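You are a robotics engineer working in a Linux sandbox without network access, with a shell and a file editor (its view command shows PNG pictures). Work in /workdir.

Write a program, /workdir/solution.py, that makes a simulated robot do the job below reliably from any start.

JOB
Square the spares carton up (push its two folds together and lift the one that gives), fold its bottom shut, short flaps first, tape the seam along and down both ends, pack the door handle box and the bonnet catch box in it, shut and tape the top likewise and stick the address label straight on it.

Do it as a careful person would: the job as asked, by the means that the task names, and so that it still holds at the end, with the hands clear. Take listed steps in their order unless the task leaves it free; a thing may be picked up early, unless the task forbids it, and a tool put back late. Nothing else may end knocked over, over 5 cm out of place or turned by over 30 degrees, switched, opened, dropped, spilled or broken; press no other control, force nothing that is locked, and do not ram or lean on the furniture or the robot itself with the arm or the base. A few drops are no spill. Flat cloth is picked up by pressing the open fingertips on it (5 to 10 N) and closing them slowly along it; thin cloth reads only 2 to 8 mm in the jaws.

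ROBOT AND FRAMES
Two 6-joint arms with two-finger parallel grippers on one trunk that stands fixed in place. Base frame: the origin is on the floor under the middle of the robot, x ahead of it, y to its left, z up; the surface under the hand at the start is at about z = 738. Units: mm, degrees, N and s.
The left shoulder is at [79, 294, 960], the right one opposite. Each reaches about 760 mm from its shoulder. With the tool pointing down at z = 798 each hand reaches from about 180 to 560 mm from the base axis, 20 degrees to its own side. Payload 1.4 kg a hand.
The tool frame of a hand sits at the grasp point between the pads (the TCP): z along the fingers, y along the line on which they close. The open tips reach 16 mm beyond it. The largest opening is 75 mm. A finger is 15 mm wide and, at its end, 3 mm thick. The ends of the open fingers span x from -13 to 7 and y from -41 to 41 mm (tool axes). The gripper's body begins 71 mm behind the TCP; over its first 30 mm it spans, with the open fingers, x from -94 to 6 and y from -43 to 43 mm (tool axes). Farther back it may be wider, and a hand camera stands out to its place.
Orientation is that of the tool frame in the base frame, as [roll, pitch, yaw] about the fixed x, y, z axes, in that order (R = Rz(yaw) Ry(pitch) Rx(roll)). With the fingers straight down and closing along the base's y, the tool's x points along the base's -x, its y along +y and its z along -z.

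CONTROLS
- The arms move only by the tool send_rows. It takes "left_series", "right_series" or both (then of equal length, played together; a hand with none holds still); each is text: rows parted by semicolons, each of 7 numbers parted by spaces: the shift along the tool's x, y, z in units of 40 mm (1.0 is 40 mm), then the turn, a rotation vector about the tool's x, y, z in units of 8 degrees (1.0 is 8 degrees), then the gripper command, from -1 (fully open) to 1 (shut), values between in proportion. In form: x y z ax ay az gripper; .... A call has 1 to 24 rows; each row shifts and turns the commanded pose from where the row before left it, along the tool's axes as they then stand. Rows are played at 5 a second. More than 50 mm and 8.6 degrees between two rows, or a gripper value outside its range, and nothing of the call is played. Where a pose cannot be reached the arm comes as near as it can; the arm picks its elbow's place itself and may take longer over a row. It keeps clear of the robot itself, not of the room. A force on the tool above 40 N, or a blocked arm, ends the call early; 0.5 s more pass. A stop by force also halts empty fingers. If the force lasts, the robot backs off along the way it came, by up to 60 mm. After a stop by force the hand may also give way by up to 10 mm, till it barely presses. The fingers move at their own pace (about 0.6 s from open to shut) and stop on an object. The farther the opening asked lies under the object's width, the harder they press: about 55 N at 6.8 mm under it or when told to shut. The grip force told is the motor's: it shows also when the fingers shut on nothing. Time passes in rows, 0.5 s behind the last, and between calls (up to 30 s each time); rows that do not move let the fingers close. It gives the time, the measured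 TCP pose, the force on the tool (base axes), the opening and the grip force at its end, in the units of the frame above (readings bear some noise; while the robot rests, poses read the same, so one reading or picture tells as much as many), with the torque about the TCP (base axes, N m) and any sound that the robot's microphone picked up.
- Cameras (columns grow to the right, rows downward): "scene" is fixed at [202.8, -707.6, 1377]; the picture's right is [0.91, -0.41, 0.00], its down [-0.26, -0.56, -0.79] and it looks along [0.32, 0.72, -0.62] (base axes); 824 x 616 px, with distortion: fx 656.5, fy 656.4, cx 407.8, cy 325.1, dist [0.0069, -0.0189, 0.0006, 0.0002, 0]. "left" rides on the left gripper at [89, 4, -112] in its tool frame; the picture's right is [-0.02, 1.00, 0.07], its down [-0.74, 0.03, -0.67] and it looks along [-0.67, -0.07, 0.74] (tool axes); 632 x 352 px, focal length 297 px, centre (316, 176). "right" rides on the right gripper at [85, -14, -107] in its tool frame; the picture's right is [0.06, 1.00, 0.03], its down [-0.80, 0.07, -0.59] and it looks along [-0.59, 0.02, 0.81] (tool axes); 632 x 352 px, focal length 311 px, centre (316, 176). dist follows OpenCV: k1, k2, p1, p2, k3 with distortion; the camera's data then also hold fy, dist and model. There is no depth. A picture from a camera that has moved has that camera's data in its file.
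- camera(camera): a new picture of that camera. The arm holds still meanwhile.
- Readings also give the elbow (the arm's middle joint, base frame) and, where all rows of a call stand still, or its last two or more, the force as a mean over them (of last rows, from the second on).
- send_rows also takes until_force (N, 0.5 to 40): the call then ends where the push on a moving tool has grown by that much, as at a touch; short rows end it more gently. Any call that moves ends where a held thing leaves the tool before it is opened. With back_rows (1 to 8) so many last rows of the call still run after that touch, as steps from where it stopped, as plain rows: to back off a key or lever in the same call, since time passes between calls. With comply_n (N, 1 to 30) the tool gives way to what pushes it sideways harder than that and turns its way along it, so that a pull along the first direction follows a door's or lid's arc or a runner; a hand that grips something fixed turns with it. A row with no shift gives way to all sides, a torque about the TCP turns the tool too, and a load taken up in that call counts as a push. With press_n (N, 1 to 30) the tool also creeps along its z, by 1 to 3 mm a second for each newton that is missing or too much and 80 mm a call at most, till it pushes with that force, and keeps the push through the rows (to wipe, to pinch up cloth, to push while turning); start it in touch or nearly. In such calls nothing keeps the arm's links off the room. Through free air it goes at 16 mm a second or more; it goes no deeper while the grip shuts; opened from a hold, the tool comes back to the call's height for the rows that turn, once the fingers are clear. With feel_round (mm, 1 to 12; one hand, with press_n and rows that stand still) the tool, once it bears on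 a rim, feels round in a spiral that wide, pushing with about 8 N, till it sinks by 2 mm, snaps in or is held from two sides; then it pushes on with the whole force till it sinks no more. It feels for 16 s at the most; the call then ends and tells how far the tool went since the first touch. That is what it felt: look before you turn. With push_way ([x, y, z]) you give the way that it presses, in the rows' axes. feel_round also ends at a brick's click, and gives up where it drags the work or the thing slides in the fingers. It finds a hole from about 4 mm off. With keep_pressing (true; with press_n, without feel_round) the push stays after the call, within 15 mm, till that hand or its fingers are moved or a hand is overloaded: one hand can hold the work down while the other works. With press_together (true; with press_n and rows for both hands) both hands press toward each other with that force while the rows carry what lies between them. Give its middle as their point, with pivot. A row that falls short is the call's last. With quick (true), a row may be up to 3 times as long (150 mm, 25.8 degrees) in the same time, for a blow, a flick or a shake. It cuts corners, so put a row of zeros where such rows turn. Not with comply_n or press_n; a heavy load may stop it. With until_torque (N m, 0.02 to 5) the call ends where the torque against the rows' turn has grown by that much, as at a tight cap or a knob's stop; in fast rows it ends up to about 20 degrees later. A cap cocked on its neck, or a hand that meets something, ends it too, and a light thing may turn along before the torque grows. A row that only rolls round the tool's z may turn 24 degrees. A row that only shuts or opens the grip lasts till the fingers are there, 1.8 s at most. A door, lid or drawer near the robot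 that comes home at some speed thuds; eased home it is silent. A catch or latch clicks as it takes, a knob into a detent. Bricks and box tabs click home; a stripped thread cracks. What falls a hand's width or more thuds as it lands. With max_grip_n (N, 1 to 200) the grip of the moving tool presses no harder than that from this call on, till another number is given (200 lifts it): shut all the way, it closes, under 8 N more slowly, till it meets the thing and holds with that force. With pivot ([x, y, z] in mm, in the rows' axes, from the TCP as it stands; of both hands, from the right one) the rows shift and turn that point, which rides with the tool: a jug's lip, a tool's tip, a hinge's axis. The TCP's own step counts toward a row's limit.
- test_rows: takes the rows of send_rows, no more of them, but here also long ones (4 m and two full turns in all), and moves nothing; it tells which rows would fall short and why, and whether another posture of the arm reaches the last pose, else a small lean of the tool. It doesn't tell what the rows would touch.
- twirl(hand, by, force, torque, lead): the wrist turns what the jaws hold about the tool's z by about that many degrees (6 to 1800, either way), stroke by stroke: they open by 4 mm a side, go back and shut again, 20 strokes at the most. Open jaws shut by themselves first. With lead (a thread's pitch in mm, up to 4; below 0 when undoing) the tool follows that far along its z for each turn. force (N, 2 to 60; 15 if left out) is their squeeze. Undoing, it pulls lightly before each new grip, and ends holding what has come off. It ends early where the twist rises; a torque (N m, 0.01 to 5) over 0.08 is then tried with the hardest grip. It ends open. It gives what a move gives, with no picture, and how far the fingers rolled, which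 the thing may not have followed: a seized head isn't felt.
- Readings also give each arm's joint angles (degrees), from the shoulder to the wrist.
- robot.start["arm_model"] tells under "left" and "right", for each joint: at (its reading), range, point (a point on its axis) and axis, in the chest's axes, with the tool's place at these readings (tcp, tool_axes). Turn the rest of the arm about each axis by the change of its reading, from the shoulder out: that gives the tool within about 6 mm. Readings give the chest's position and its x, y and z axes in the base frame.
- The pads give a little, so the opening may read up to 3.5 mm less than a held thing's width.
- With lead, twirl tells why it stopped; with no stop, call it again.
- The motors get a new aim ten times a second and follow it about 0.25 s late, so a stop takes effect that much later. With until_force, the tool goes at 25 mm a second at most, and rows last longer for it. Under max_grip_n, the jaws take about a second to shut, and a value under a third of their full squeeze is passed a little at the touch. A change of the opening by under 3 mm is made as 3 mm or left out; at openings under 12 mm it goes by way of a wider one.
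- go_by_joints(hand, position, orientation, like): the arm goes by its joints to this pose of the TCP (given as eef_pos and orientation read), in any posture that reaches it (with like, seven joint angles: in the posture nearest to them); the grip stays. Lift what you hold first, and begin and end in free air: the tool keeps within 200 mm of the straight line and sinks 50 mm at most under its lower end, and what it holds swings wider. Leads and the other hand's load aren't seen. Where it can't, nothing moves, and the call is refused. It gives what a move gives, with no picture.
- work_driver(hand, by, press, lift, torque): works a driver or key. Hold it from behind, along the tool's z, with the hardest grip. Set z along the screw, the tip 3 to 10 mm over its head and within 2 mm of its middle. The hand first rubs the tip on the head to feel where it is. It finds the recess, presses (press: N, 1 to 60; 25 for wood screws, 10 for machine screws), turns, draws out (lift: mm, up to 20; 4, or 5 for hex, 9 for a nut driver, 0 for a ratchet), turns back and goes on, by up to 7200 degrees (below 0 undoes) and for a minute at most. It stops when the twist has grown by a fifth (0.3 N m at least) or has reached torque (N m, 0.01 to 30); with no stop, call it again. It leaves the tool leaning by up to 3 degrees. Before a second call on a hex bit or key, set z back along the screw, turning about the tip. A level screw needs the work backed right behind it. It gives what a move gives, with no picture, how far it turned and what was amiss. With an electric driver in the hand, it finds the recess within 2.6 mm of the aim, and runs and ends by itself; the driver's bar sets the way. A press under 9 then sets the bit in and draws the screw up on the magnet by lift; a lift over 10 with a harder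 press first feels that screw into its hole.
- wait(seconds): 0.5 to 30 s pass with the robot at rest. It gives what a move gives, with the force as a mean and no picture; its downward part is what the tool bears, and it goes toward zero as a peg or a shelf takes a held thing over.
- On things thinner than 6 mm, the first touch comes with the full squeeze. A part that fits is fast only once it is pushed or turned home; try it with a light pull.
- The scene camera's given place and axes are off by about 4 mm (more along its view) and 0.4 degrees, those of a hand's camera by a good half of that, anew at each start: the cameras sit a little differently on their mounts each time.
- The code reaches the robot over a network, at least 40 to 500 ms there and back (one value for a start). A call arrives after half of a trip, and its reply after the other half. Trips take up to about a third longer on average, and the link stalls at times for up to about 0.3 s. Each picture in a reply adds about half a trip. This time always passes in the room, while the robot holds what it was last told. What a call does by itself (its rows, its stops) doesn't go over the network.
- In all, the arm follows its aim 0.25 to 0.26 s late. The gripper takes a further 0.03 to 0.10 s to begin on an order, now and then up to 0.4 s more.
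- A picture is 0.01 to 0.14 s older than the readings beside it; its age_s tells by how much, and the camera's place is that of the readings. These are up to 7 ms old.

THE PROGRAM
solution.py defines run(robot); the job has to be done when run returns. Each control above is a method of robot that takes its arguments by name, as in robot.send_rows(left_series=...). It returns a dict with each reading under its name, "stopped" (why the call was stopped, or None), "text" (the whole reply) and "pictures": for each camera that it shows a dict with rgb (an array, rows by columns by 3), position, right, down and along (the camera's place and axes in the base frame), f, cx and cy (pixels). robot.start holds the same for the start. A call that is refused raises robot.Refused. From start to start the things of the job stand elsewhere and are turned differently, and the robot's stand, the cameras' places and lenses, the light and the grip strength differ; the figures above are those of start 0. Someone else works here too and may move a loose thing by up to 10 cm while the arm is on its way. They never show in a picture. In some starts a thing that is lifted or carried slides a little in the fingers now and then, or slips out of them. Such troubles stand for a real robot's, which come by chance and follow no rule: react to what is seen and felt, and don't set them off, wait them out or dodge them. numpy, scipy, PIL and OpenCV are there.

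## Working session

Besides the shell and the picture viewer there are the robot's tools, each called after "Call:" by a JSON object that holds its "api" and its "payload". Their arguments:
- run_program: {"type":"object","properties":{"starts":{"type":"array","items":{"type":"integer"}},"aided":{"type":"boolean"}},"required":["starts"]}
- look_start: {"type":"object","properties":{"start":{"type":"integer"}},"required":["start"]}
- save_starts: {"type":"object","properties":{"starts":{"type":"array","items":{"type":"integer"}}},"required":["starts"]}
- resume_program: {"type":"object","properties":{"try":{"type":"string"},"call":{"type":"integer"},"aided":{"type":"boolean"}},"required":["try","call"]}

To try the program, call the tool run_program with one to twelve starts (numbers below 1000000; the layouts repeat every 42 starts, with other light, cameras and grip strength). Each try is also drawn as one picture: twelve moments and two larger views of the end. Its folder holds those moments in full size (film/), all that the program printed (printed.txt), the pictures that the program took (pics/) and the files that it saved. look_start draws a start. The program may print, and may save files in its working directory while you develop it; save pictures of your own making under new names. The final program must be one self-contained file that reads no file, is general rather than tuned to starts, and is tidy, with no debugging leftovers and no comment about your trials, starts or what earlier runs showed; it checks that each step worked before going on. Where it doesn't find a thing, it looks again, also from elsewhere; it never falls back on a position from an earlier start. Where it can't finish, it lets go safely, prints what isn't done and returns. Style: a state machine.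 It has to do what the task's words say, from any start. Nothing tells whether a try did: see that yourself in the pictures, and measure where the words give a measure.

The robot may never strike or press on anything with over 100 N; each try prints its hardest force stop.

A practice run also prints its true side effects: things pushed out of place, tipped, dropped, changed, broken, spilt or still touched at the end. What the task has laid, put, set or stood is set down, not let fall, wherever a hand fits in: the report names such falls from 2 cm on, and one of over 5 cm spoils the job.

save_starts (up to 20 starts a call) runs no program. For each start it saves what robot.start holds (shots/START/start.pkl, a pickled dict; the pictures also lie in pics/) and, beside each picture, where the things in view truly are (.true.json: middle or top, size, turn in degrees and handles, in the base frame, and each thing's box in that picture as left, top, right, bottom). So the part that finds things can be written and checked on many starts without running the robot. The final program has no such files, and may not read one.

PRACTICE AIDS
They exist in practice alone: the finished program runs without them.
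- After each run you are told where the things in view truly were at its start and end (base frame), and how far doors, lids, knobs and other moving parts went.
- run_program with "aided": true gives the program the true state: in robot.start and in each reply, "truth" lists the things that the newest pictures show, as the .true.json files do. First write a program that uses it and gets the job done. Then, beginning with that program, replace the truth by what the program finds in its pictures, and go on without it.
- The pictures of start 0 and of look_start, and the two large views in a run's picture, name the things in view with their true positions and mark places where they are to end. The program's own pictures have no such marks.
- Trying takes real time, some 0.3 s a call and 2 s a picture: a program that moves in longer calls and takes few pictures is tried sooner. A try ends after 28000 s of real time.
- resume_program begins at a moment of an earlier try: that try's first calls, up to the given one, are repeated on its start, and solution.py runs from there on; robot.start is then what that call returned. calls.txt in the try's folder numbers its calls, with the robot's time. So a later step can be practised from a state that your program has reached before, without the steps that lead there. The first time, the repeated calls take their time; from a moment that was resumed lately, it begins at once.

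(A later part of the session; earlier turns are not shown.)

```bash
cd /workdir && md5sum solution.py && wc -l solution.py src/*.py && ls runs | tail -20
```

```text
a9caa0457bd3cab4ad3bd7991797f345  solution.py
  3022 solution.py
    90 src/dev0.py
   170 src/dev1.py
   289 src/eyes.py
    52 src/hooks.py
    66 src/hooks2.py
  1143 src/job.py
   236 src/kin.py
   144 src/kin0.py
   181 src/kin_old.py
   362 src/rig.py
   656 src/things.py
   336 src/ways.py
  6747 total
100_start421
100_start422
100_start423
100_start424
100_start425
100_start426
100_start427
100_start428
100_start432
100_start433
100_start434
101_start455
101_start456
101_start457
101_start458
103_start455
103_start457
104_start459
104_start460
104_start461
```

```bash
cd /workdir && grep -n "def clear" -A70 src/job.py; ls runs/104_start461; cat runs/104_start461/printed.txt
```

```text
59:def clear_of(at):
60-    """Where a hand comes from and goes back to: over a grip, or behind it if one finger is below the other."""
61-    return np.where(np.abs(at[..., 2:3, 1:2]) > 0.6, at @ pose(-65 * Z), pose(65 * Z) @ at)
62-
63-
64-def from_above(frames, grips):
65-    """For each frame and grip, the poses over the grip and at it."""
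66-    at = frames[..., None, :, :] @ grips
67-    return np.stack([clear_of(at), at], -3)
68-
69-
70-class Worker:
71-    """Knows where the things are, and handles them."""
72-
73-    def __init__(self, robot):
74-        self.rig = Rig(robot)
75-        self.eyes, self.arms = Eyes(self.rig), self.rig.arms
76-        self.carton, self.gun, self.feeder = Carton(), Gun(), Feeder()
77-        self.boxes = [SmallBox("door handle box", "red", 128.0, (.346, .276)),
78-                      SmallBox("bonnet catch box", "blue", 84.0, (.611, .447))]
79-        self.bench = self.leaflet = None
80-        self.waiting, self.packed, self.stands = list(self.boxes), [], {}
81-
82-    def things(self, *but):
83-        """The things that stand on the bench."""
84-        away = [*but, *self.packed, *[arm.thing for arm in self.arms.values()]]
85-        return [thing for thing in (self.carton, self.gun, self.feeder, self.leaflet, *self.boxes)
86-                if thing not in away]
87-
88-    def blocks(self, *but):
89-        return [part for thing in self.things(*but) for part in thing.blocks()]
90-
91-    def room(self, *but):
92-        return self.bench.blocks() + self.blocks(*but) if self.leaflet else UNSEEN_ROOM
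93-
94-    def rest(self, hand):
95-        self.rig.travel(hand, link_frames(hand, REST[hand])[-1], self.room())
96-
97-    def travel(self, hand, goal):
98-        """If the hand finds no free way, first the other hand and then this one go to rest."""
99-        for mover in (other_hand(hand), hand):
100-            with suppress(NoRoom):
101-                return self.rig.travel(hand, goal, self.room())
102-            if not self.arms[mover].busy:
103-                with suppress(NoRoom):
104-                    self.rest(mover)
105-        return self.rig.travel(hand, goal, self.room())
106-
107-    def plan(self, hand, make, options, but=(), **demands):
108-        """The best of a hand's ways; the things named in but may be touched."""
109-        return make(*self.rig.choose(hand, make, options, self.room(*but), **demands))
110-
111-    def best_room(self, hand, make, options, blocks, opening=0, other=None):
112-        """The most room that any of a hand's ways has."""
113-        ways = np.array([poses_of(make(*option)) for option in itertools.product(*options)])
114-        return self.rig.rate(hand, ways, blocks, opening, other=other).max()
115-
116-    def plan_both(self, make, options, cost, thing=None, hands=HANDS):
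117-        """The best ways of the hands at the carton or another thing."""
118-        ways, other = {}, None
119-        for hand in hands:
120-            ways[hand] = self.plan(hand, partial(make, hand), options, [thing or self.carton],
121-                                   cost=partial(cost, hand), other=other)
122-            other = shunned(arm_balls(hand, joints_for(hand, poses_of(ways[hand]))[0], 0))
123-        return ways
124-
125-    def begin(self, ways, **openings):
126-        self.rig.jaws(**dict.fromkeys(ways, 0) | openings)
127-        for hand in set(HANDS) - set(ways):
128-            if not self.arms[hand].busy:
129-                self.rest(hand)
--
1087:    def clear(self):
1088-        """Puts the gun back as it was found and takes the hands away."""
1089-        views = self.locate(self.gun, ["right"])
1090-        far, turned = apart(self.gun_place, self.gun.frame)
1091-        if far > 30 or turned > 15:
1092-            places = [blend(self.gun_place, self.gun.frame, part) for part in (0, 0.1, 0.2)]
1093-            self.carry(self.gun, ["right"], GUN_GRIPS, places, views)
1094-            return "clear"
1095-        self.done.add("put the tape gun back")
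1096-        for hand in HANDS:
1097-            self.rest(hand)
1098-        return None
1099-
1100-    def recover(self):
1101-        """Gets clear after a trouble, and finds from the carton's state where to go on."""
1102-        self.back_off()
1103-        if self.gun_place is None:
1104-            return self.failed
1105-        for thing in self.things():
1106-            if thing.fallen:
1107-                self.locate_fallen(thing)
1108-        if self.gun.fallen:
1109-            self.locate_either_way()
1110-            return "fetch_gun"
1111-        if self.failed in ("turn", "check_turn") or self.failed == "stand_up" and self.carton.lower:
1112-            return "check_turn"
1113-        self.locate_either_way()
1114-        if self.carton.lying:
1115-            return "lay_out" if self.carton.skew < 20 else "square" if self.carton.skew < 72 else "stand_up"
1116-        return "label" if self.arms["left"].busy else GO_BACK.get(self.failed, self.failed)
1117-
1118-    def give_up(self):
1119-        for move in (self.back_off, *[partial(self.rest, hand) for hand in HANDS]):
1120-            with suppress(Exception):
1121-                move()
1122-
1123-    def run(self):
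1124-        state = "come_home"
1125-        while state:
1126-            self.visits[state, len(self.packed)] += 1
1127-            if self.visits[state, len(self.packed)] > (25 if state in MENDING else 10):
1128-                state = "give_up"
1129-            try:
1130-                state = self.step(state)
1131-            except Exception as trouble:
1132-                print(f"{state}: {trouble}")
1133-                self.failed = self.failed if state in MENDING else state
1134-                state = "recover"
1135-        undone = [step for step in STEPS if step not in self.done]
1136-        print("Not done: " + "; ".join(undone) if undone else "The carton is packed, taped and labelled.")
1137-
1138-    def step(self, state):
1139-        return getattr(self, state)()
1140-
1141-
1142-def run(robot):
1143-    Job(robot).run()
calls.txt
film
film.png
pics
printed.txt
solution.py
clear: stopped in row 1 (right hand): the force on the tool passed its limit at 40 N (the readings are from after the stop); the commanded pose is now the measured one
clear: no hand can carry the tape gun to a free place
clear: no hand can carry the tape gun to a free place
clear: no hand can carry the tape gun to a free place
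clear: no hand can carry the tape gun to a free place
clear: no hand can carry the tape gun to a free place
clear: no hand can carry the tape gun to a free place
clear: no hand can carry the tape gun to a free place
clear: no hand can carry the tape gun to a free place
clear: no hand can carry the tape gun to a free place
Not done: put the tape gun back
```

```bash
cd /workdir && sed -n 1,560p src/job.py
```

```text
# ---------------------------------------------------------------- looking and handling

HOME = {"left": vec(-50, -5, 95, 80, 0, 0), "right": vec(36, -18, 108, 80, 0, 0)}
REST = {"left": vec(-35, -38, 108, 80, 0, 0), "right": vec(-5, -38, 108, 80, 0, 0)}
FOLDED = vec(0, -55, 112, 82, 0, 0)
UNSEEN_ROOM = [block(np.eye(4), (0, -1500, 0), (1500, 1500, 855)),
               block(level(158, 321, 0, -38), (0, 0, 0), (1500, 900, 2500)),
               block(np.eye(4), (520, -1500, 0), (1500, 1500, 1040)),
               block(np.eye(4), (290, -1500, 0), (1500, -400, 1040))]
SURVEY = {"left": [(330, 170), (560, 100), (420, -130)],
          "right": [(300, 250), (560, 100), (420, -130), (450, -560), (190, -520)]}
# Where the carton best stands (x, y, yaws) for each piece of work, and the ground that it then takes.
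STANDS = {"short": (378, -70, (-83, -77, -89)), "long": (385, -70, (-41, -48, -34)),
          "tape": (412, -100, (-43,)), "turn": (400, -85, (-55, -63, -47))}
GROUND = dict.fromkeys(STANDS, ((-122, -92, 0), (122, 92, 100))) | {"turn": ((-118, -170, 0), (118, 135, 100))}


def spread_out(postures, count):
    """Picks postures that differ most, in the order of a short round trip."""
    scaled = postures / postures.std(0)
    distance = np.linalg.norm(scaled[:, None] - scaled, axis=-1)
    picked = [0]
    while len(picked) < count:
        picked.append(distance[picked].min(0).argmax())
    trip = [picked.pop()]
    while picked:
        trip.append(min(picked, key=lambda i: np.linalg.norm(postures[i] - postures[trip[-1]])))
        picked.remove(trip[-1])
    return postures[trip]


def room_for(points, frames, blocks):
    """For each frame, how far the points, given in that frame, stay from the blocks."""
    return gaps_to_blocks((apply(frames, points), 0), blocks).min(-1)


def effort(start, goals):
    """A measure, in mm, of the way from a pose on the bench to each of some others."""
    turn = np.degrees(np.arccos(np.clip(goals[..., :3, 0] @ start[:3, 0], -1, 1)))
    return np.linalg.norm(goals[..., :3, 3] - start[:3, 3], axis=-1) + 2 * turn


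def first_good(choices, merit, enough):
    """The first choice whose merit is enough, or else the best one."""
    merits = []
    for choice in choices:
        merits.append(merit(choice))
        if merits[-1] >= enough:
            break
    return choices[np.argmax(merits)]


def nearer_hand(thing):
    return min(HANDS, key=lambda hand: np.linalg.norm(BASE[hand] - thing.middle))


def clear_of(at):
    """Where a hand comes from and goes back to: over a grip, or behind it if one finger is below the other."""
    return np.where(np.abs(at[..., 2:3, 1:2]) > 0.6, at @ pose(-65 * Z), pose(65 * Z) @ at)


def from_above(frames, grips):
    """For each frame and grip, the poses over the grip and at it."""
    at = frames[..., None, :, :] @ grips
    return np.stack([clear_of(at), at], -3)


class Worker:
    """Knows where the things are, and handles them."""

    def __init__(self, robot):
        self.rig = Rig(robot)
        self.eyes, self.arms = Eyes(self.rig), self.rig.arms
        self.carton, self.gun, self.feeder = Carton(), Gun(), Feeder()
        self.boxes = [SmallBox("door handle box", "red", 128.0, (.346, .276)),
                      SmallBox("bonnet catch box", "blue", 84.0, (.611, .447))]
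        self.bench = self.leaflet = None
        self.waiting, self.packed, self.stands = list(self.boxes), [], {}

    def things(self, *but):
        """The things that stand on the bench."""
        away = [*but, *self.packed, *[arm.thing for arm in self.arms.values()]]
        return [thing for thing in (self.carton, self.gun, self.feeder, self.leaflet, *self.boxes)
                if thing not in away]

    def blocks(self, *but):
        return [part for thing in self.things(*but) for part in thing.blocks()]

    def room(self, *but):
        return self.bench.blocks() + self.blocks(*but) if self.leaflet else UNSEEN_ROOM

    def rest(self, hand):
        self.rig.travel(hand, link_frames(hand, REST[hand])[-1], self.room())

    def travel(self, hand, goal):
        """If the hand finds no free way, first the other hand and then this one go to rest."""
        for mover in (other_hand(hand), hand):
            with suppress(NoRoom):
                return self.rig.travel(hand, goal, self.room())
            if not self.arms[mover].busy:
                with suppress(NoRoom):
                    self.rest(mover)
        return self.rig.travel(hand, goal, self.room())

    def plan(self, hand, make, options, but=(), **demands):
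        """The best of a hand's ways; the things named in but may be touched."""
        return make(*self.rig.choose(hand, make, options, self.room(*but), **demands))

    def best_room(self, hand, make, options, blocks, opening=0, other=None):
        """The most room that any of a hand's ways has."""
        ways = np.array([poses_of(make(*option)) for option in itertools.product(*options)])
        return self.rig.rate(hand, ways, blocks, opening, other=other).max()

    def plan_both(self, make, options, cost, thing=None, hands=HANDS):
        """The best ways of the hands at the carton or another thing."""
        ways, other = {}, None
        for hand in hands:
            ways[hand] = self.plan(hand, partial(make, hand), options, [thing or self.carton],
                                   cost=partial(cost, hand), other=other)
            other = shunned(arm_balls(hand, joints_for(hand, poses_of(ways[hand]))[0], 0))
        return ways

    def begin(self, ways, **openings):
        self.rig.jaws(**dict.fromkeys(ways, 0) | openings)
        for hand in set(HANDS) - set(ways):
            if not self.arms[hand].busy:
                self.rest(hand)
        for hand, way in ways.items():
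            self.travel(hand, way[0])
        for hand, way in ways.items():
            if apart(self.arms[hand].aim, poses_of(way)[0])[0] > 1:
                self.rig.travel(hand, way[0], self.room())

    def along(self, ways, first, last, step=8):
        self.rig.follow(step, 5, **{hand: way[first:last] for hand, way in ways.items()})

    def look_over(self, thing, hands, attempt=0):
        views, turn = [], rot(Z, 55 * attempt * (-1) ** attempt)
        for hand in hands:
            toward = unit((BASE[hand] - thing.middle) * (1, 1, 0))
            place = thing.middle + Z * (330 + 25 * attempt) + turn @ toward * thing.stand_off
            place[0] = max(place[0], 200)
            with suppress(NoRoom):
                views += self.eyes.look_at(hand, thing.middle, place, self.room(),
                                           turn @ thing.frame[:3, 0] * (thing is self.gun))
        return views + (self.eyes.look("scene") if thing is self.carton or attempt else [])

    def find_in(self, views, thing, reach=170):
        alike = [other for other in self.things() if other.name != thing.name
                 and (other is self.gun or other is self.feeder and not isinstance(thing, Carton))]
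        return thing.follow([view.without(alike) for view in views], self.bench, reach,
                            self.bench.beyond() + [part for other in alike for part in other.blocks()])

    def scan(self, hand):
        """Takes pictures of all of the bench that a hand can look at."""
        views = []
        for x, y in SURVEY[hand]:
            target = vec(x, y, 760)
            place = target + 370 * Z + 150 * unit(BASE[hand] - target) * (x > 200)
            with suppress(NoRoom):
                views += self.eyes.look_at(hand, target, place, self.room())
        return views

    def locate(self, thing, hands=HANDS):
        """Looks where a thing is now; if it is not seen, it looks again from elsewhere."""
        for attempt, reach in enumerate((170, 250, 500, 700)):
            views = self.look_over(thing, hands, attempt)
            if attempt == 3:
                views += self.scan(hands[-1])
            if views and self.find_in(views, thing, reach):
                return views
        raise Trouble(f"the {thing.name} was not found")

    def find_any_way(self, views, thing, reach):
        """Finds a thing of which it is not known on which face it lies."""
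        found = [guess for guess in thing.guesses() if views and self.find_in(views, guess, reach)]
        if found:
            vars(thing).update(vars(max(found, key=lambda guess: guess.evidence(views))))
        return bool(found)

    def locate_either_way(self):
        views = self.look_over(self.carton, HANDS)
        return views if self.find_any_way(views, self.carton, 250) else self.locate(self.carton)

    def locate_fallen(self, thing):
        """Looks from several sides where a thing has come to rest, and on which face."""
        views, found = [], False
        thing.put(self.bench.at(thing.x, thing.y, thing.yaw))
        for attempt in range(3):
            views += self.look_over(thing, [nearer_hand(thing)], attempt)
            if attempt == 1 and not found:
                views += self.scan("right") + self.scan("left")
            shown = [view.without([self.leaflet] + [self.carton] * (thing is self.gun)) for view in views]
            found = self.find_any_way(shown, thing, 250 if found else 700)
        if thing is self.gun:
            self.find_propped([view.without(self.waiting) for view in views])
        if not found and not thing.propped:
            raise Trouble(f"the {thing.name} was not found")

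    def find_propped(self, views):
        """Takes the gun to lean on something, if its handle then fits the pictures much better."""
        guess = self.gun.propped_guess(views, self.room(self.gun), self.eyes.random)
        if guess.is_in(views) and guess.support(views, 1)[0] > 1.6 * max(self.gun.support(views, 1)[0], 2500):
            vars(self.gun).update(vars(guess))

    def pick(self, hand, thing, grip, views, squeeze=None):
        """Takes a thing that the views have just shown, after a last look from above it. Where
        that look fails in the hand's own shadow, the views have to show the same place twice."""
        rig, seen_at = self.rig, thing.frame
        self.begin({hand: [seen_at @ pose(65 * Z) @ grip]}, **{hand: min(thing.girth + 26, 75)})
        rig.settle(hand)
        last, now, doubted, thing.doubted = self.eyes.look(hand), copy.copy(thing), thing.doubted, None
        now.fit(last)
        if now.likeness(last) > now.sure and effort(seen_at, now.frame) < 30:
            self.find_in(views + last, thing)
        elif doubted is None or effort(doubted, seen_at) > 15:
            thing.doubted = seen_at
            raise Trouble(f"the {thing.name} is no longer where it was")
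        self.close_on(hand, thing, grip, squeeze or thing.squeeze)
        if self.arms[hand].holds:
            rig.go(8, **{hand: shifted(thing.frame @ grip, 60 * Z)})
        if not self.arms[hand].holds:
            raise Trouble(f"the {thing.name} is not in the jaws as it should be")

    def close_on(self, hand, thing, grip, squeeze):
        """Shuts the jaws on a thing, and again a little higher if they meet something too wide."""
        rig, arm = self.rig, self.arms[hand]
        opening = arm.opening
        for higher in (0, 7):
            if higher:
                rig.jaws(**{hand: opening})
            rig.go(10, **{hand: thing.frame @ grip @ pose(-higher * Z)})
            rig.settle(hand)
            for _ in range(2):
                rig.jaws(squeeze, **{hand: 0})
            if arm.width < thing.girth + 6:
                break
        arm.take(thing, grip)

    def put_down(self, hand, goal):
        rig, arm = self.rig, self.arms[hand]
        thing, at = arm.thing, goal @ arm.grip
        if apart(arm.aim, at)[0] > 30:
            self.travel(hand, shifted(clear_of(at), -5 * Z))
        rig.go(10, **{hand: shifted(at, 15 * Z)})
        rig.settle(hand)
        arm.point = apply(inv(arm.grip), thing.balance)
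        rig.go(5, **{hand: (at, -Z * thing.weight)})
        thing.put(goal)
        thing.fallen = False
        arm.take(None)
        arm.push = NO_PUSH
        rig.jaws(**{hand: min(thing.girth + 20, 75)})
        with suppress(NoRoom):
            rig.go(12, **{hand: clear_of(at)})

    def grip_room(self, hand, thing, frames, grips):
        """The room that each grip has on the thing in each frame."""
        opening = min(thing.girth + 26, 75)
        pads = [(-3, side * (opening / 2 + 2), -4, 3) for side in EITHER]
        return self.rig.rate(hand, from_above(frames, grips), self.room(thing), opening, pads)

    def carry(self, thing, hands, grips, goals, views, least=-3):
        """Carries a thing to the first of the goals that a hand can take it to, by a grip
        that has more than the least room."""
        choices = []
        for hand in hands if len(goals) else ():
            here = self.grip_room(hand, thing, thing.frame, grips)
            usable = grips[here > min(6, max(here.max() - 1, least))]
            if len(usable):
                rooms = np.minimum(self.grip_room(hand, thing, np.array(goals), usable), 10)
                for first in np.flatnonzero(rooms.max(1) > 2)[:1]:
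                    best = rooms[first].argmax()
                    choices.append((first, hand, usable[best], np.array(goals)[rooms[:, best] > 2]))
        if choices:
            _, hand, grip, goals = min(choices)
            self.pick(hand, thing, grip, views)
            for goal in goals[::1 + len(goals) // 4]:
                with suppress(NoRoom):
                    return self.put_down(hand, goal)
            raise Trouble(f"the {thing.name} could not be set down")
        raise NoRoom(f"no hand can carry the {thing.name} to a free place")

    def drag(self, thing, tracks, **presses):
        """Draws a thing by fingertips that press on it, each along its track."""
        ways = self.plan_both(lambda hand, *option: dragging_way(hand, tracks[hand], presses[hand], *option),
                              DRAGGING, dragging_cost, thing, tracks)
        self.begin(ways)
        self.along(ways, 1, -2)
        self.rig.steer({hand: way[-3] for hand, way in ways.items()}, NO_PUSH)
        self.along(ways, -2, None)

    def draw_nearer(self, thing, grips, hands=HANDS):
        """Draws a thing by a fingertip a short way toward where it can be gripped."""
        def cost(goal):
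            return np.abs(apply(inv(goal), thing.middle)) @ (2, 1, 0) + 2 * max(goal[0, 3] - 580, 0)

        span = vec(*range(-240, 241, 20))
        goals = self.bench.places(thing.x + span, thing.y + span, [thing.yaw])
        goals = goals[(room_for(thing.outline(), goals, self.bench.beyond()) > 10) & (effort(thing.frame, goals) > 30)]
        gripped = np.max([self.grip_room(hand, thing, goals, grips).max(1) for hand in hands], 0) > 14
        first = nearer_hand(thing)
        for goal in sorted(goals[gripped], key=cost):
            gaps = room_for(thing.outline(), np.linspace(thing.frame, goal, 12), self.blocks(thing))
            toward = unit(goal[:3, 3] - thing.frame[:3, 3])
            hooks = thing.hooks(-toward @ thing.frame[:3, :3]) if gaps.min() >= min(8, gaps[0] - 2) else ()
            hooks = [hook for hook in hooks if room_for(hook[0][None], thing.frame, self.blocks(thing)) > 12]
            for (hook, press), hand in itertools.product(hooks, (first, other_hand(first))):
                with suppress(NoRoom):
                    self.drag(thing, {hand: [apply(thing.frame, hook) + far * toward for far in (0, 55)]},
                              **{hand: press})
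                    return thing.put(shifted(thing.frame, 40 * toward))
        raise NoRoom(f"the {thing.name} is out of reach")

    def park(self, box, zones, packer):
        """Puts a box outside some zones, if it can be where the hand that is to pack it can take it."""
        with_fingers = patch(-box.size / 2 - 20 * Y, box.size / 2 + 20 * Y)
        grips = box_grips(box, (0, 8, 15, 22, 30, 45), (0, 18, -18), (0, 12, -12))
        goals = self.bench.places(range(200, 720, 20), range(-200, 420, 20), range(0, 360, 20))
        goals = goals[room_for(box.outline(), goals, zones + self.bench.beyond()) > 8]
        goals = goals[room_for(with_fingers, goals, self.blocks(box)) > 8]
        handy = self.grip_room(packer, box, goals, box_grips(box)).max(1) > 12
        for _ in range(7):
            views = self.locate(box, [nearer_hand(box)])
            places = goals[np.argsort(effort(box.frame, goals) - 1000 * handy)]
            with suppress(NoRoom):
                return self.carry(box, HANDS, grips, places, views, 5)
            try:
                self.draw_nearer(box, grips)
            except NoRoom:
                return self.carry(box, HANDS, grips, places, views, -1)
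        raise Trouble(f"the {box.name} could not be moved")

    def gun_sweep(self, top, grip):
        """The balls of the right arm and the gun on their way down the carton's near end."""
        arm = copy.copy(self.arms["right"])
        arm.take(self.gun, grip)
        return arm.sweeps(taping_way(top, grip, TAPE_DOWN[::4] + TAPE_CUT + TAPE_LEAVE))

    def stand_for(self, work, movable=()):
        """Where the carton is to stand for some work; it keeps to the right of things yet to be moved."""
        def room(frame):
            blocks = self.room(self.carton, *movable)
            inside = apply(inv(self.bench.frame), frame[:3, 3])[0] - 88
            least = 9 + min(inside, room_for(patch(*GROUND[work]), frame, self.blocks(self.carton, *movable)))
            for carton in (Carton.standing(frame, 0), Carton.standing(frame, 90)):
                if least > -5:
                    least = min(least, *[self.best_room(*move, blocks) for move in moves_of(work, carton)])
                if least > -5 and work == "tape":
                    least = min(least, self.best_room("left", partial(steadying_way, carton.top), PRESSING,
                                                      blocks, 0, self.gun_sweep(carton.top, TAPING_GRIP)))
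            return least

        x, y, yaws = STANDS[work]
        liked = self.bench.at(x, y - 60 * bool(movable), yaws[0])
        frames = sorted(self.bench.places(range(x - 15, x + 61, 15), range(y - 120, y + 21, 20), yaws),
                        key=partial(effort, liked))
        if apart(liked, self.carton.frame)[0] < 45 and min(yaws) - 3 < self.carton.yaw < max(yaws) + 3:
            frames.insert(0, self.carton.frame)
        return first_good(frames, room, 9)

    def room_to_slide(self, goal):
        return min(self.best_room(hand, partial(sliding_way, self.carton, goal, hand), SLIDING,
                                  self.room(self.carton)) for hand in HANDS)

    def slide(self, goal):
        """Slides the standing carton between the fingertips, and looks where it has got to."""
        carton = self.carton
        for _ in range(4):
            if effort(carton.frame, goal) < 20:
                return
            stop = first_good([blend(carton.frame, goal, part) for part in (1, .5, .3)], self.room_to_slide, 5)
            ways = self.plan_both(partial(sliding_way, carton, stop), SLIDING,
                                  lambda hand, side, tilt, lean: abs(abs(lean) - 25) / 3 + 9 * (tilt < 30))
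            self.begin(ways)
            self.along(ways, 1, 4)
            self.rig.steer({hand: way[3] for hand, way in ways.items()}, stop[:3, 0])
            carton.put(stop)
            self.along(ways, 4, None)
            self.locate(carton)
        if effort(carton.frame, goal) > 35:
            raise Trouble("the carton does not slide where it should")

    def crease(self):
        """Folds the long flaps in: first the far one, which then keeps the short flaps down."""
        def make(hand, *option):
            return creasing_way(carton.hinge(sides[hand]), getattr(carton, sides[hand]), hand == "right", *option)

        carton, sides = self.carton, {"left": "back", "right": "front"}
        ways = self.plan_both(make, CREASING, lambda hand, side, lean: 0.6 * abs(lean))
        self.begin(ways)
        carton.folded.update(sides.values())
        for hand, ready in (("left", 1), ("right", 10)):
            self.along(ways, max(ready - 2, 0), ready + 1)
            self.rig.bend(hand, ways[hand][ready:ready + 7], -carton.hinge(sides[hand])[:3, 1])
        self.rig.wait(12)
        carton.back = carton.front = 50.0
        self.along(ways, -3, None, 12)

    def gun_places(self, ways, zones=()):
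        """Places for the gun, clear of the work and of some zones, where the right hand has room
        for one of some ways that are given in the gun's frame. The nearest come first."""
        zones = [*zones, *[block(frame, (-200, -170, 0), (200, 135, 100)) for frame in self.stands.values()]]
        goals = self.bench.places(range(180, 520, 20), range(-800, -340, 20), range(-45, 100, 5))
        goals = goals[room_for(patch((-100, -50), (130, 50)), goals, self.bench.beyond()) > 0]
        goals = goals[room_for(self.gun.outline(), goals, zones + self.blocks(self.gun)) > 12]
        goals = goals[self.room_at_gun(goals, ways).max(1) > 14]
        return sorted(goals, key=partial(effort, self.gun.frame))[:100]

    def spare_places(self):
        """Free places for the gun, however it is turned; those with room for most grips come first."""
        goals = self.bench.places(range(220, 620, 40), range(-720, -200, 40), range(0, 360, 15))
        goals = goals[room_for(self.gun.outline(), goals, self.blocks(self.gun) + self.bench.beyond()) > 15]
        rooms = self.grip_room("right", self.gun, goals, gun_grips(self.gun))
        return goals[np.argsort(-np.count_nonzero(rooms > 6, 1))]

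    def room_at_gun(self, frames, ways):
        return np.stack([self.rig.rate("right", frames[..., None, :, :] @ way, self.room(self.gun), 48)
                         for way in ways], -1)

    def move_gun(self, places, views):
        """Carries the gun to one of some places, or else draws it to where that may be done."""
        gun, grips = self.gun, gun_grips(self.gun)
        try:
            self.carry(gun, ["right"], grips, places, views)
        except NoRoom:
            self.draw_nearer(gun, grips[:12], ["right"])

    def flip_gun(self, views):
        """Turns over the gun that lies plate up: it swings down in a loose grip, and is laid
        down to the other side. Where there is no room for that, the gun is moved first."""
        gun, rig, arm = self.gun, self.rig, self.arms["right"]
        options = list(itertools.product(*HOISTING))
        ups = ON_BACK @ np.array([hoisting_way(*option) for option in options])
        rooms = self.room_at_gun(gun.frame[None], ups).reshape(-1, len(HOISTING[2]))
        for (side, pitch), room in zip(itertools.product(*HOISTING[:2]), rooms):
            downs = [hoisting_way(-side, 47 - pitch, lean) for lean in HOISTING[2]]
            if room.max() > 4 and (goals := self.gun_places(downs)):
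                break
        else:
            return self.move_gun(self.gun_places(ups[:len(HOISTING[2])]), views)
        up = ON_BACK @ hoisting_way(side, pitch, HOISTING[2][np.minimum(room, 12).argmax()])
        down = goals[0] @ downs[np.minimum(self.room_at_gun(goals[0][None], downs), 14).argmax()][::-1]
        self.pick("right", gun, up[1], views, 10)
        rig.follow(10, 5, right=list(gun.frame @ up[2:]))
        rig.jaws(30, right=0)
        gun.lie = 0
        gun.put(goals[0])
        arm.take(gun, gun_grip(-side, 102 - pitch, along=-122))
        self.travel("right", down[0])
        arm.take(None)
        rig.follow(8, 5, right=[(station, 2 * Z) for station in down[1:-1]])
        rig.jaws(right=48)
        rig.go(12, right=down[-1])

    def back_off(self):
        """Eases all pushes, draws the hands clear and sets down what they still hold."""
        rig = self.rig
        for hand, arm in reversed(self.arms.items()):
            if arm.thing and not arm.holds:
                below = arm.place @ inv(arm.grip)
                arm.thing.put(self.bench.at(*below[:2, 3], heading(below[:3, 0])))
                arm.thing.fallen = True
                arm.take(None)
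            with suppress(Trouble):
                rig.swing(hand, [arm.read_joints + arm.offsets])
                if not arm.thing and arm.width > arm.opening + 1:
                    rig.jaws(**{hand: min(arm.width + 15, 75)})
        for hand, arm in self.arms.items():
            ways = np.array([[shifted(arm.aim, 70 * unit(up * Z - back * arm.aim[:3, 2]))]
                             for up, back in ((0, 1), (1, 1), (1, 0))])
            room = rig.rate(hand, ways, self.room(), arm.width, arm.held,
                            self.arms[other_hand(hand)].balls())
            with suppress(Trouble):
                rig.go(10, **{hand: ways[room.argmax(), 0]})
                rig.realign(hand)
        for hand, arm in self.arms.items():
            if arm.thing:
                self.put_down(hand, arm.thing.frame)


def box_grips(box, pitches=(6, 0, 12), places=(0,), rolls=(0,)):
    return np.array([pose(along * X) @ box_grip(box, side, pitch, roll)
                     for roll, along, pitch, side in itertools.product(rolls, places, pitches, EITHER)])


# ---------------------------------------------------------------- the job

STEPS = ("square the carton", "fold the bottom", "tape the bottom", "pack the door handle box",
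         "pack the bonnet catch box", "fold the top", "tape the top", "stick the label on straight",
         "put the tape gun back")
MENDING = ("recover", "fetch_gun")
GO_BACK = {"stand_up": "fold_short", "tape": "check_tape", "check_tape": "take_gun", "check_pack": "pack",
           "arrange": "pack", "sweep": "check_pack", "peel": "make_way", "label": "check_label",
           "check_label": "make_way"}


class Job(Worker):
    """The state machine: each state does a step, checks it, and names the next state."""

    def __init__(self, robot):
        super().__init__(robot)
        self.views, self.features = [], []
        self.gun_place = self.label_hold = None
        self.movable = list(self.boxes)
        self.visits, self.done, self.failed = Counter(), set(), None

    @property
    def end(self):
        return "top" if self.packed else "bottom"

    def come_home(self):
        for hand, arm in self.arms.items():
            drawn_in = FOLDED if hand == "left" and arm.joints[0] > 0 else HOME[hand]
            arm.opening = 0
            self.rig.swing(hand, [np.r_[yaw, drawn_in[1:]] for yaw in (arm.joints[0], HOME[hand][0])]
                           + [HOME[hand]])
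        return "survey"

    def look_around(self):
        """Takes pictures of the bench from many postures of each arm."""
        def keep(views):
            self.views += views
            self.features += [features_of(view) for view in views]

        rig, eyes, random = self.rig, self.eyes, self.eyes.random
        keep(eyes.look(*CAMERAS))
        for hand in HANDS[::-1]:
            marked = [vec(500, -200, 820)]
            for view, (rays, _) in zip(self.views, self.features):
                rays = rays @ view.place[:3, :3].T
                marked += list(view.place[:3, 3] + rays * (820 - view.place[2, 3]) / rays[:, 2:])
            middle = np.median([p for p in marked if 250 < p[0] < 950 and -750 < p[1] < 300], 0)
            middle = 0.7 * middle + 0.3 * vec(400, -80, 740)
            places = random.uniform((50, -500, 980), (500, 300, 1280), (15000, 3))
            places = places[np.abs(np.linalg.norm(places - middle, axis=1) - 510) < 210]
            targets = middle + random.uniform(-70, 70, places.shape)
            for q in spread_out(eyes.viewpoints(hand, targets, places, UNSEEN_ROOM)[0], 18):
                with suppress(NoRoom):
                    rig.travel(hand, link_frames(hand, q)[-1], UNSEEN_ROOM)
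                    keep(eyes.look(hand))
            keep(self.scan(hand))
            rig.travel(hand, link_frames(hand, HOME[hand])[-1], UNSEEN_ROOM)

    def survey(self):
        """Calibrates the arms and finds the bench and all that is on it."""
        def find(thing, views, **steps):
            tried = []
            for guess in map(copy.copy, [thing] * 4):
                guess.search(views, 700, taken + tried)
                tried.append(block(guess.frame, (-60, -60, 0), (60, 60, 100)))
                if self.bench:
                    guess.put(self.bench.at(guess.x, guess.y, guess.yaw))
                guess.refine(guess.clearest(views, 16), x=7, y=7, yaw=4, **steps)
                if (guess.likeness(guess.clearest(views, 3)) > guess.sure and guess.clear_of(taken)
                        and 0.8 < guess.size[0] / thing.size[0] < 1.25):
                    return vars(thing).update(vars(guess))
            raise Trouble(f"the {thing.name} was not found")
```

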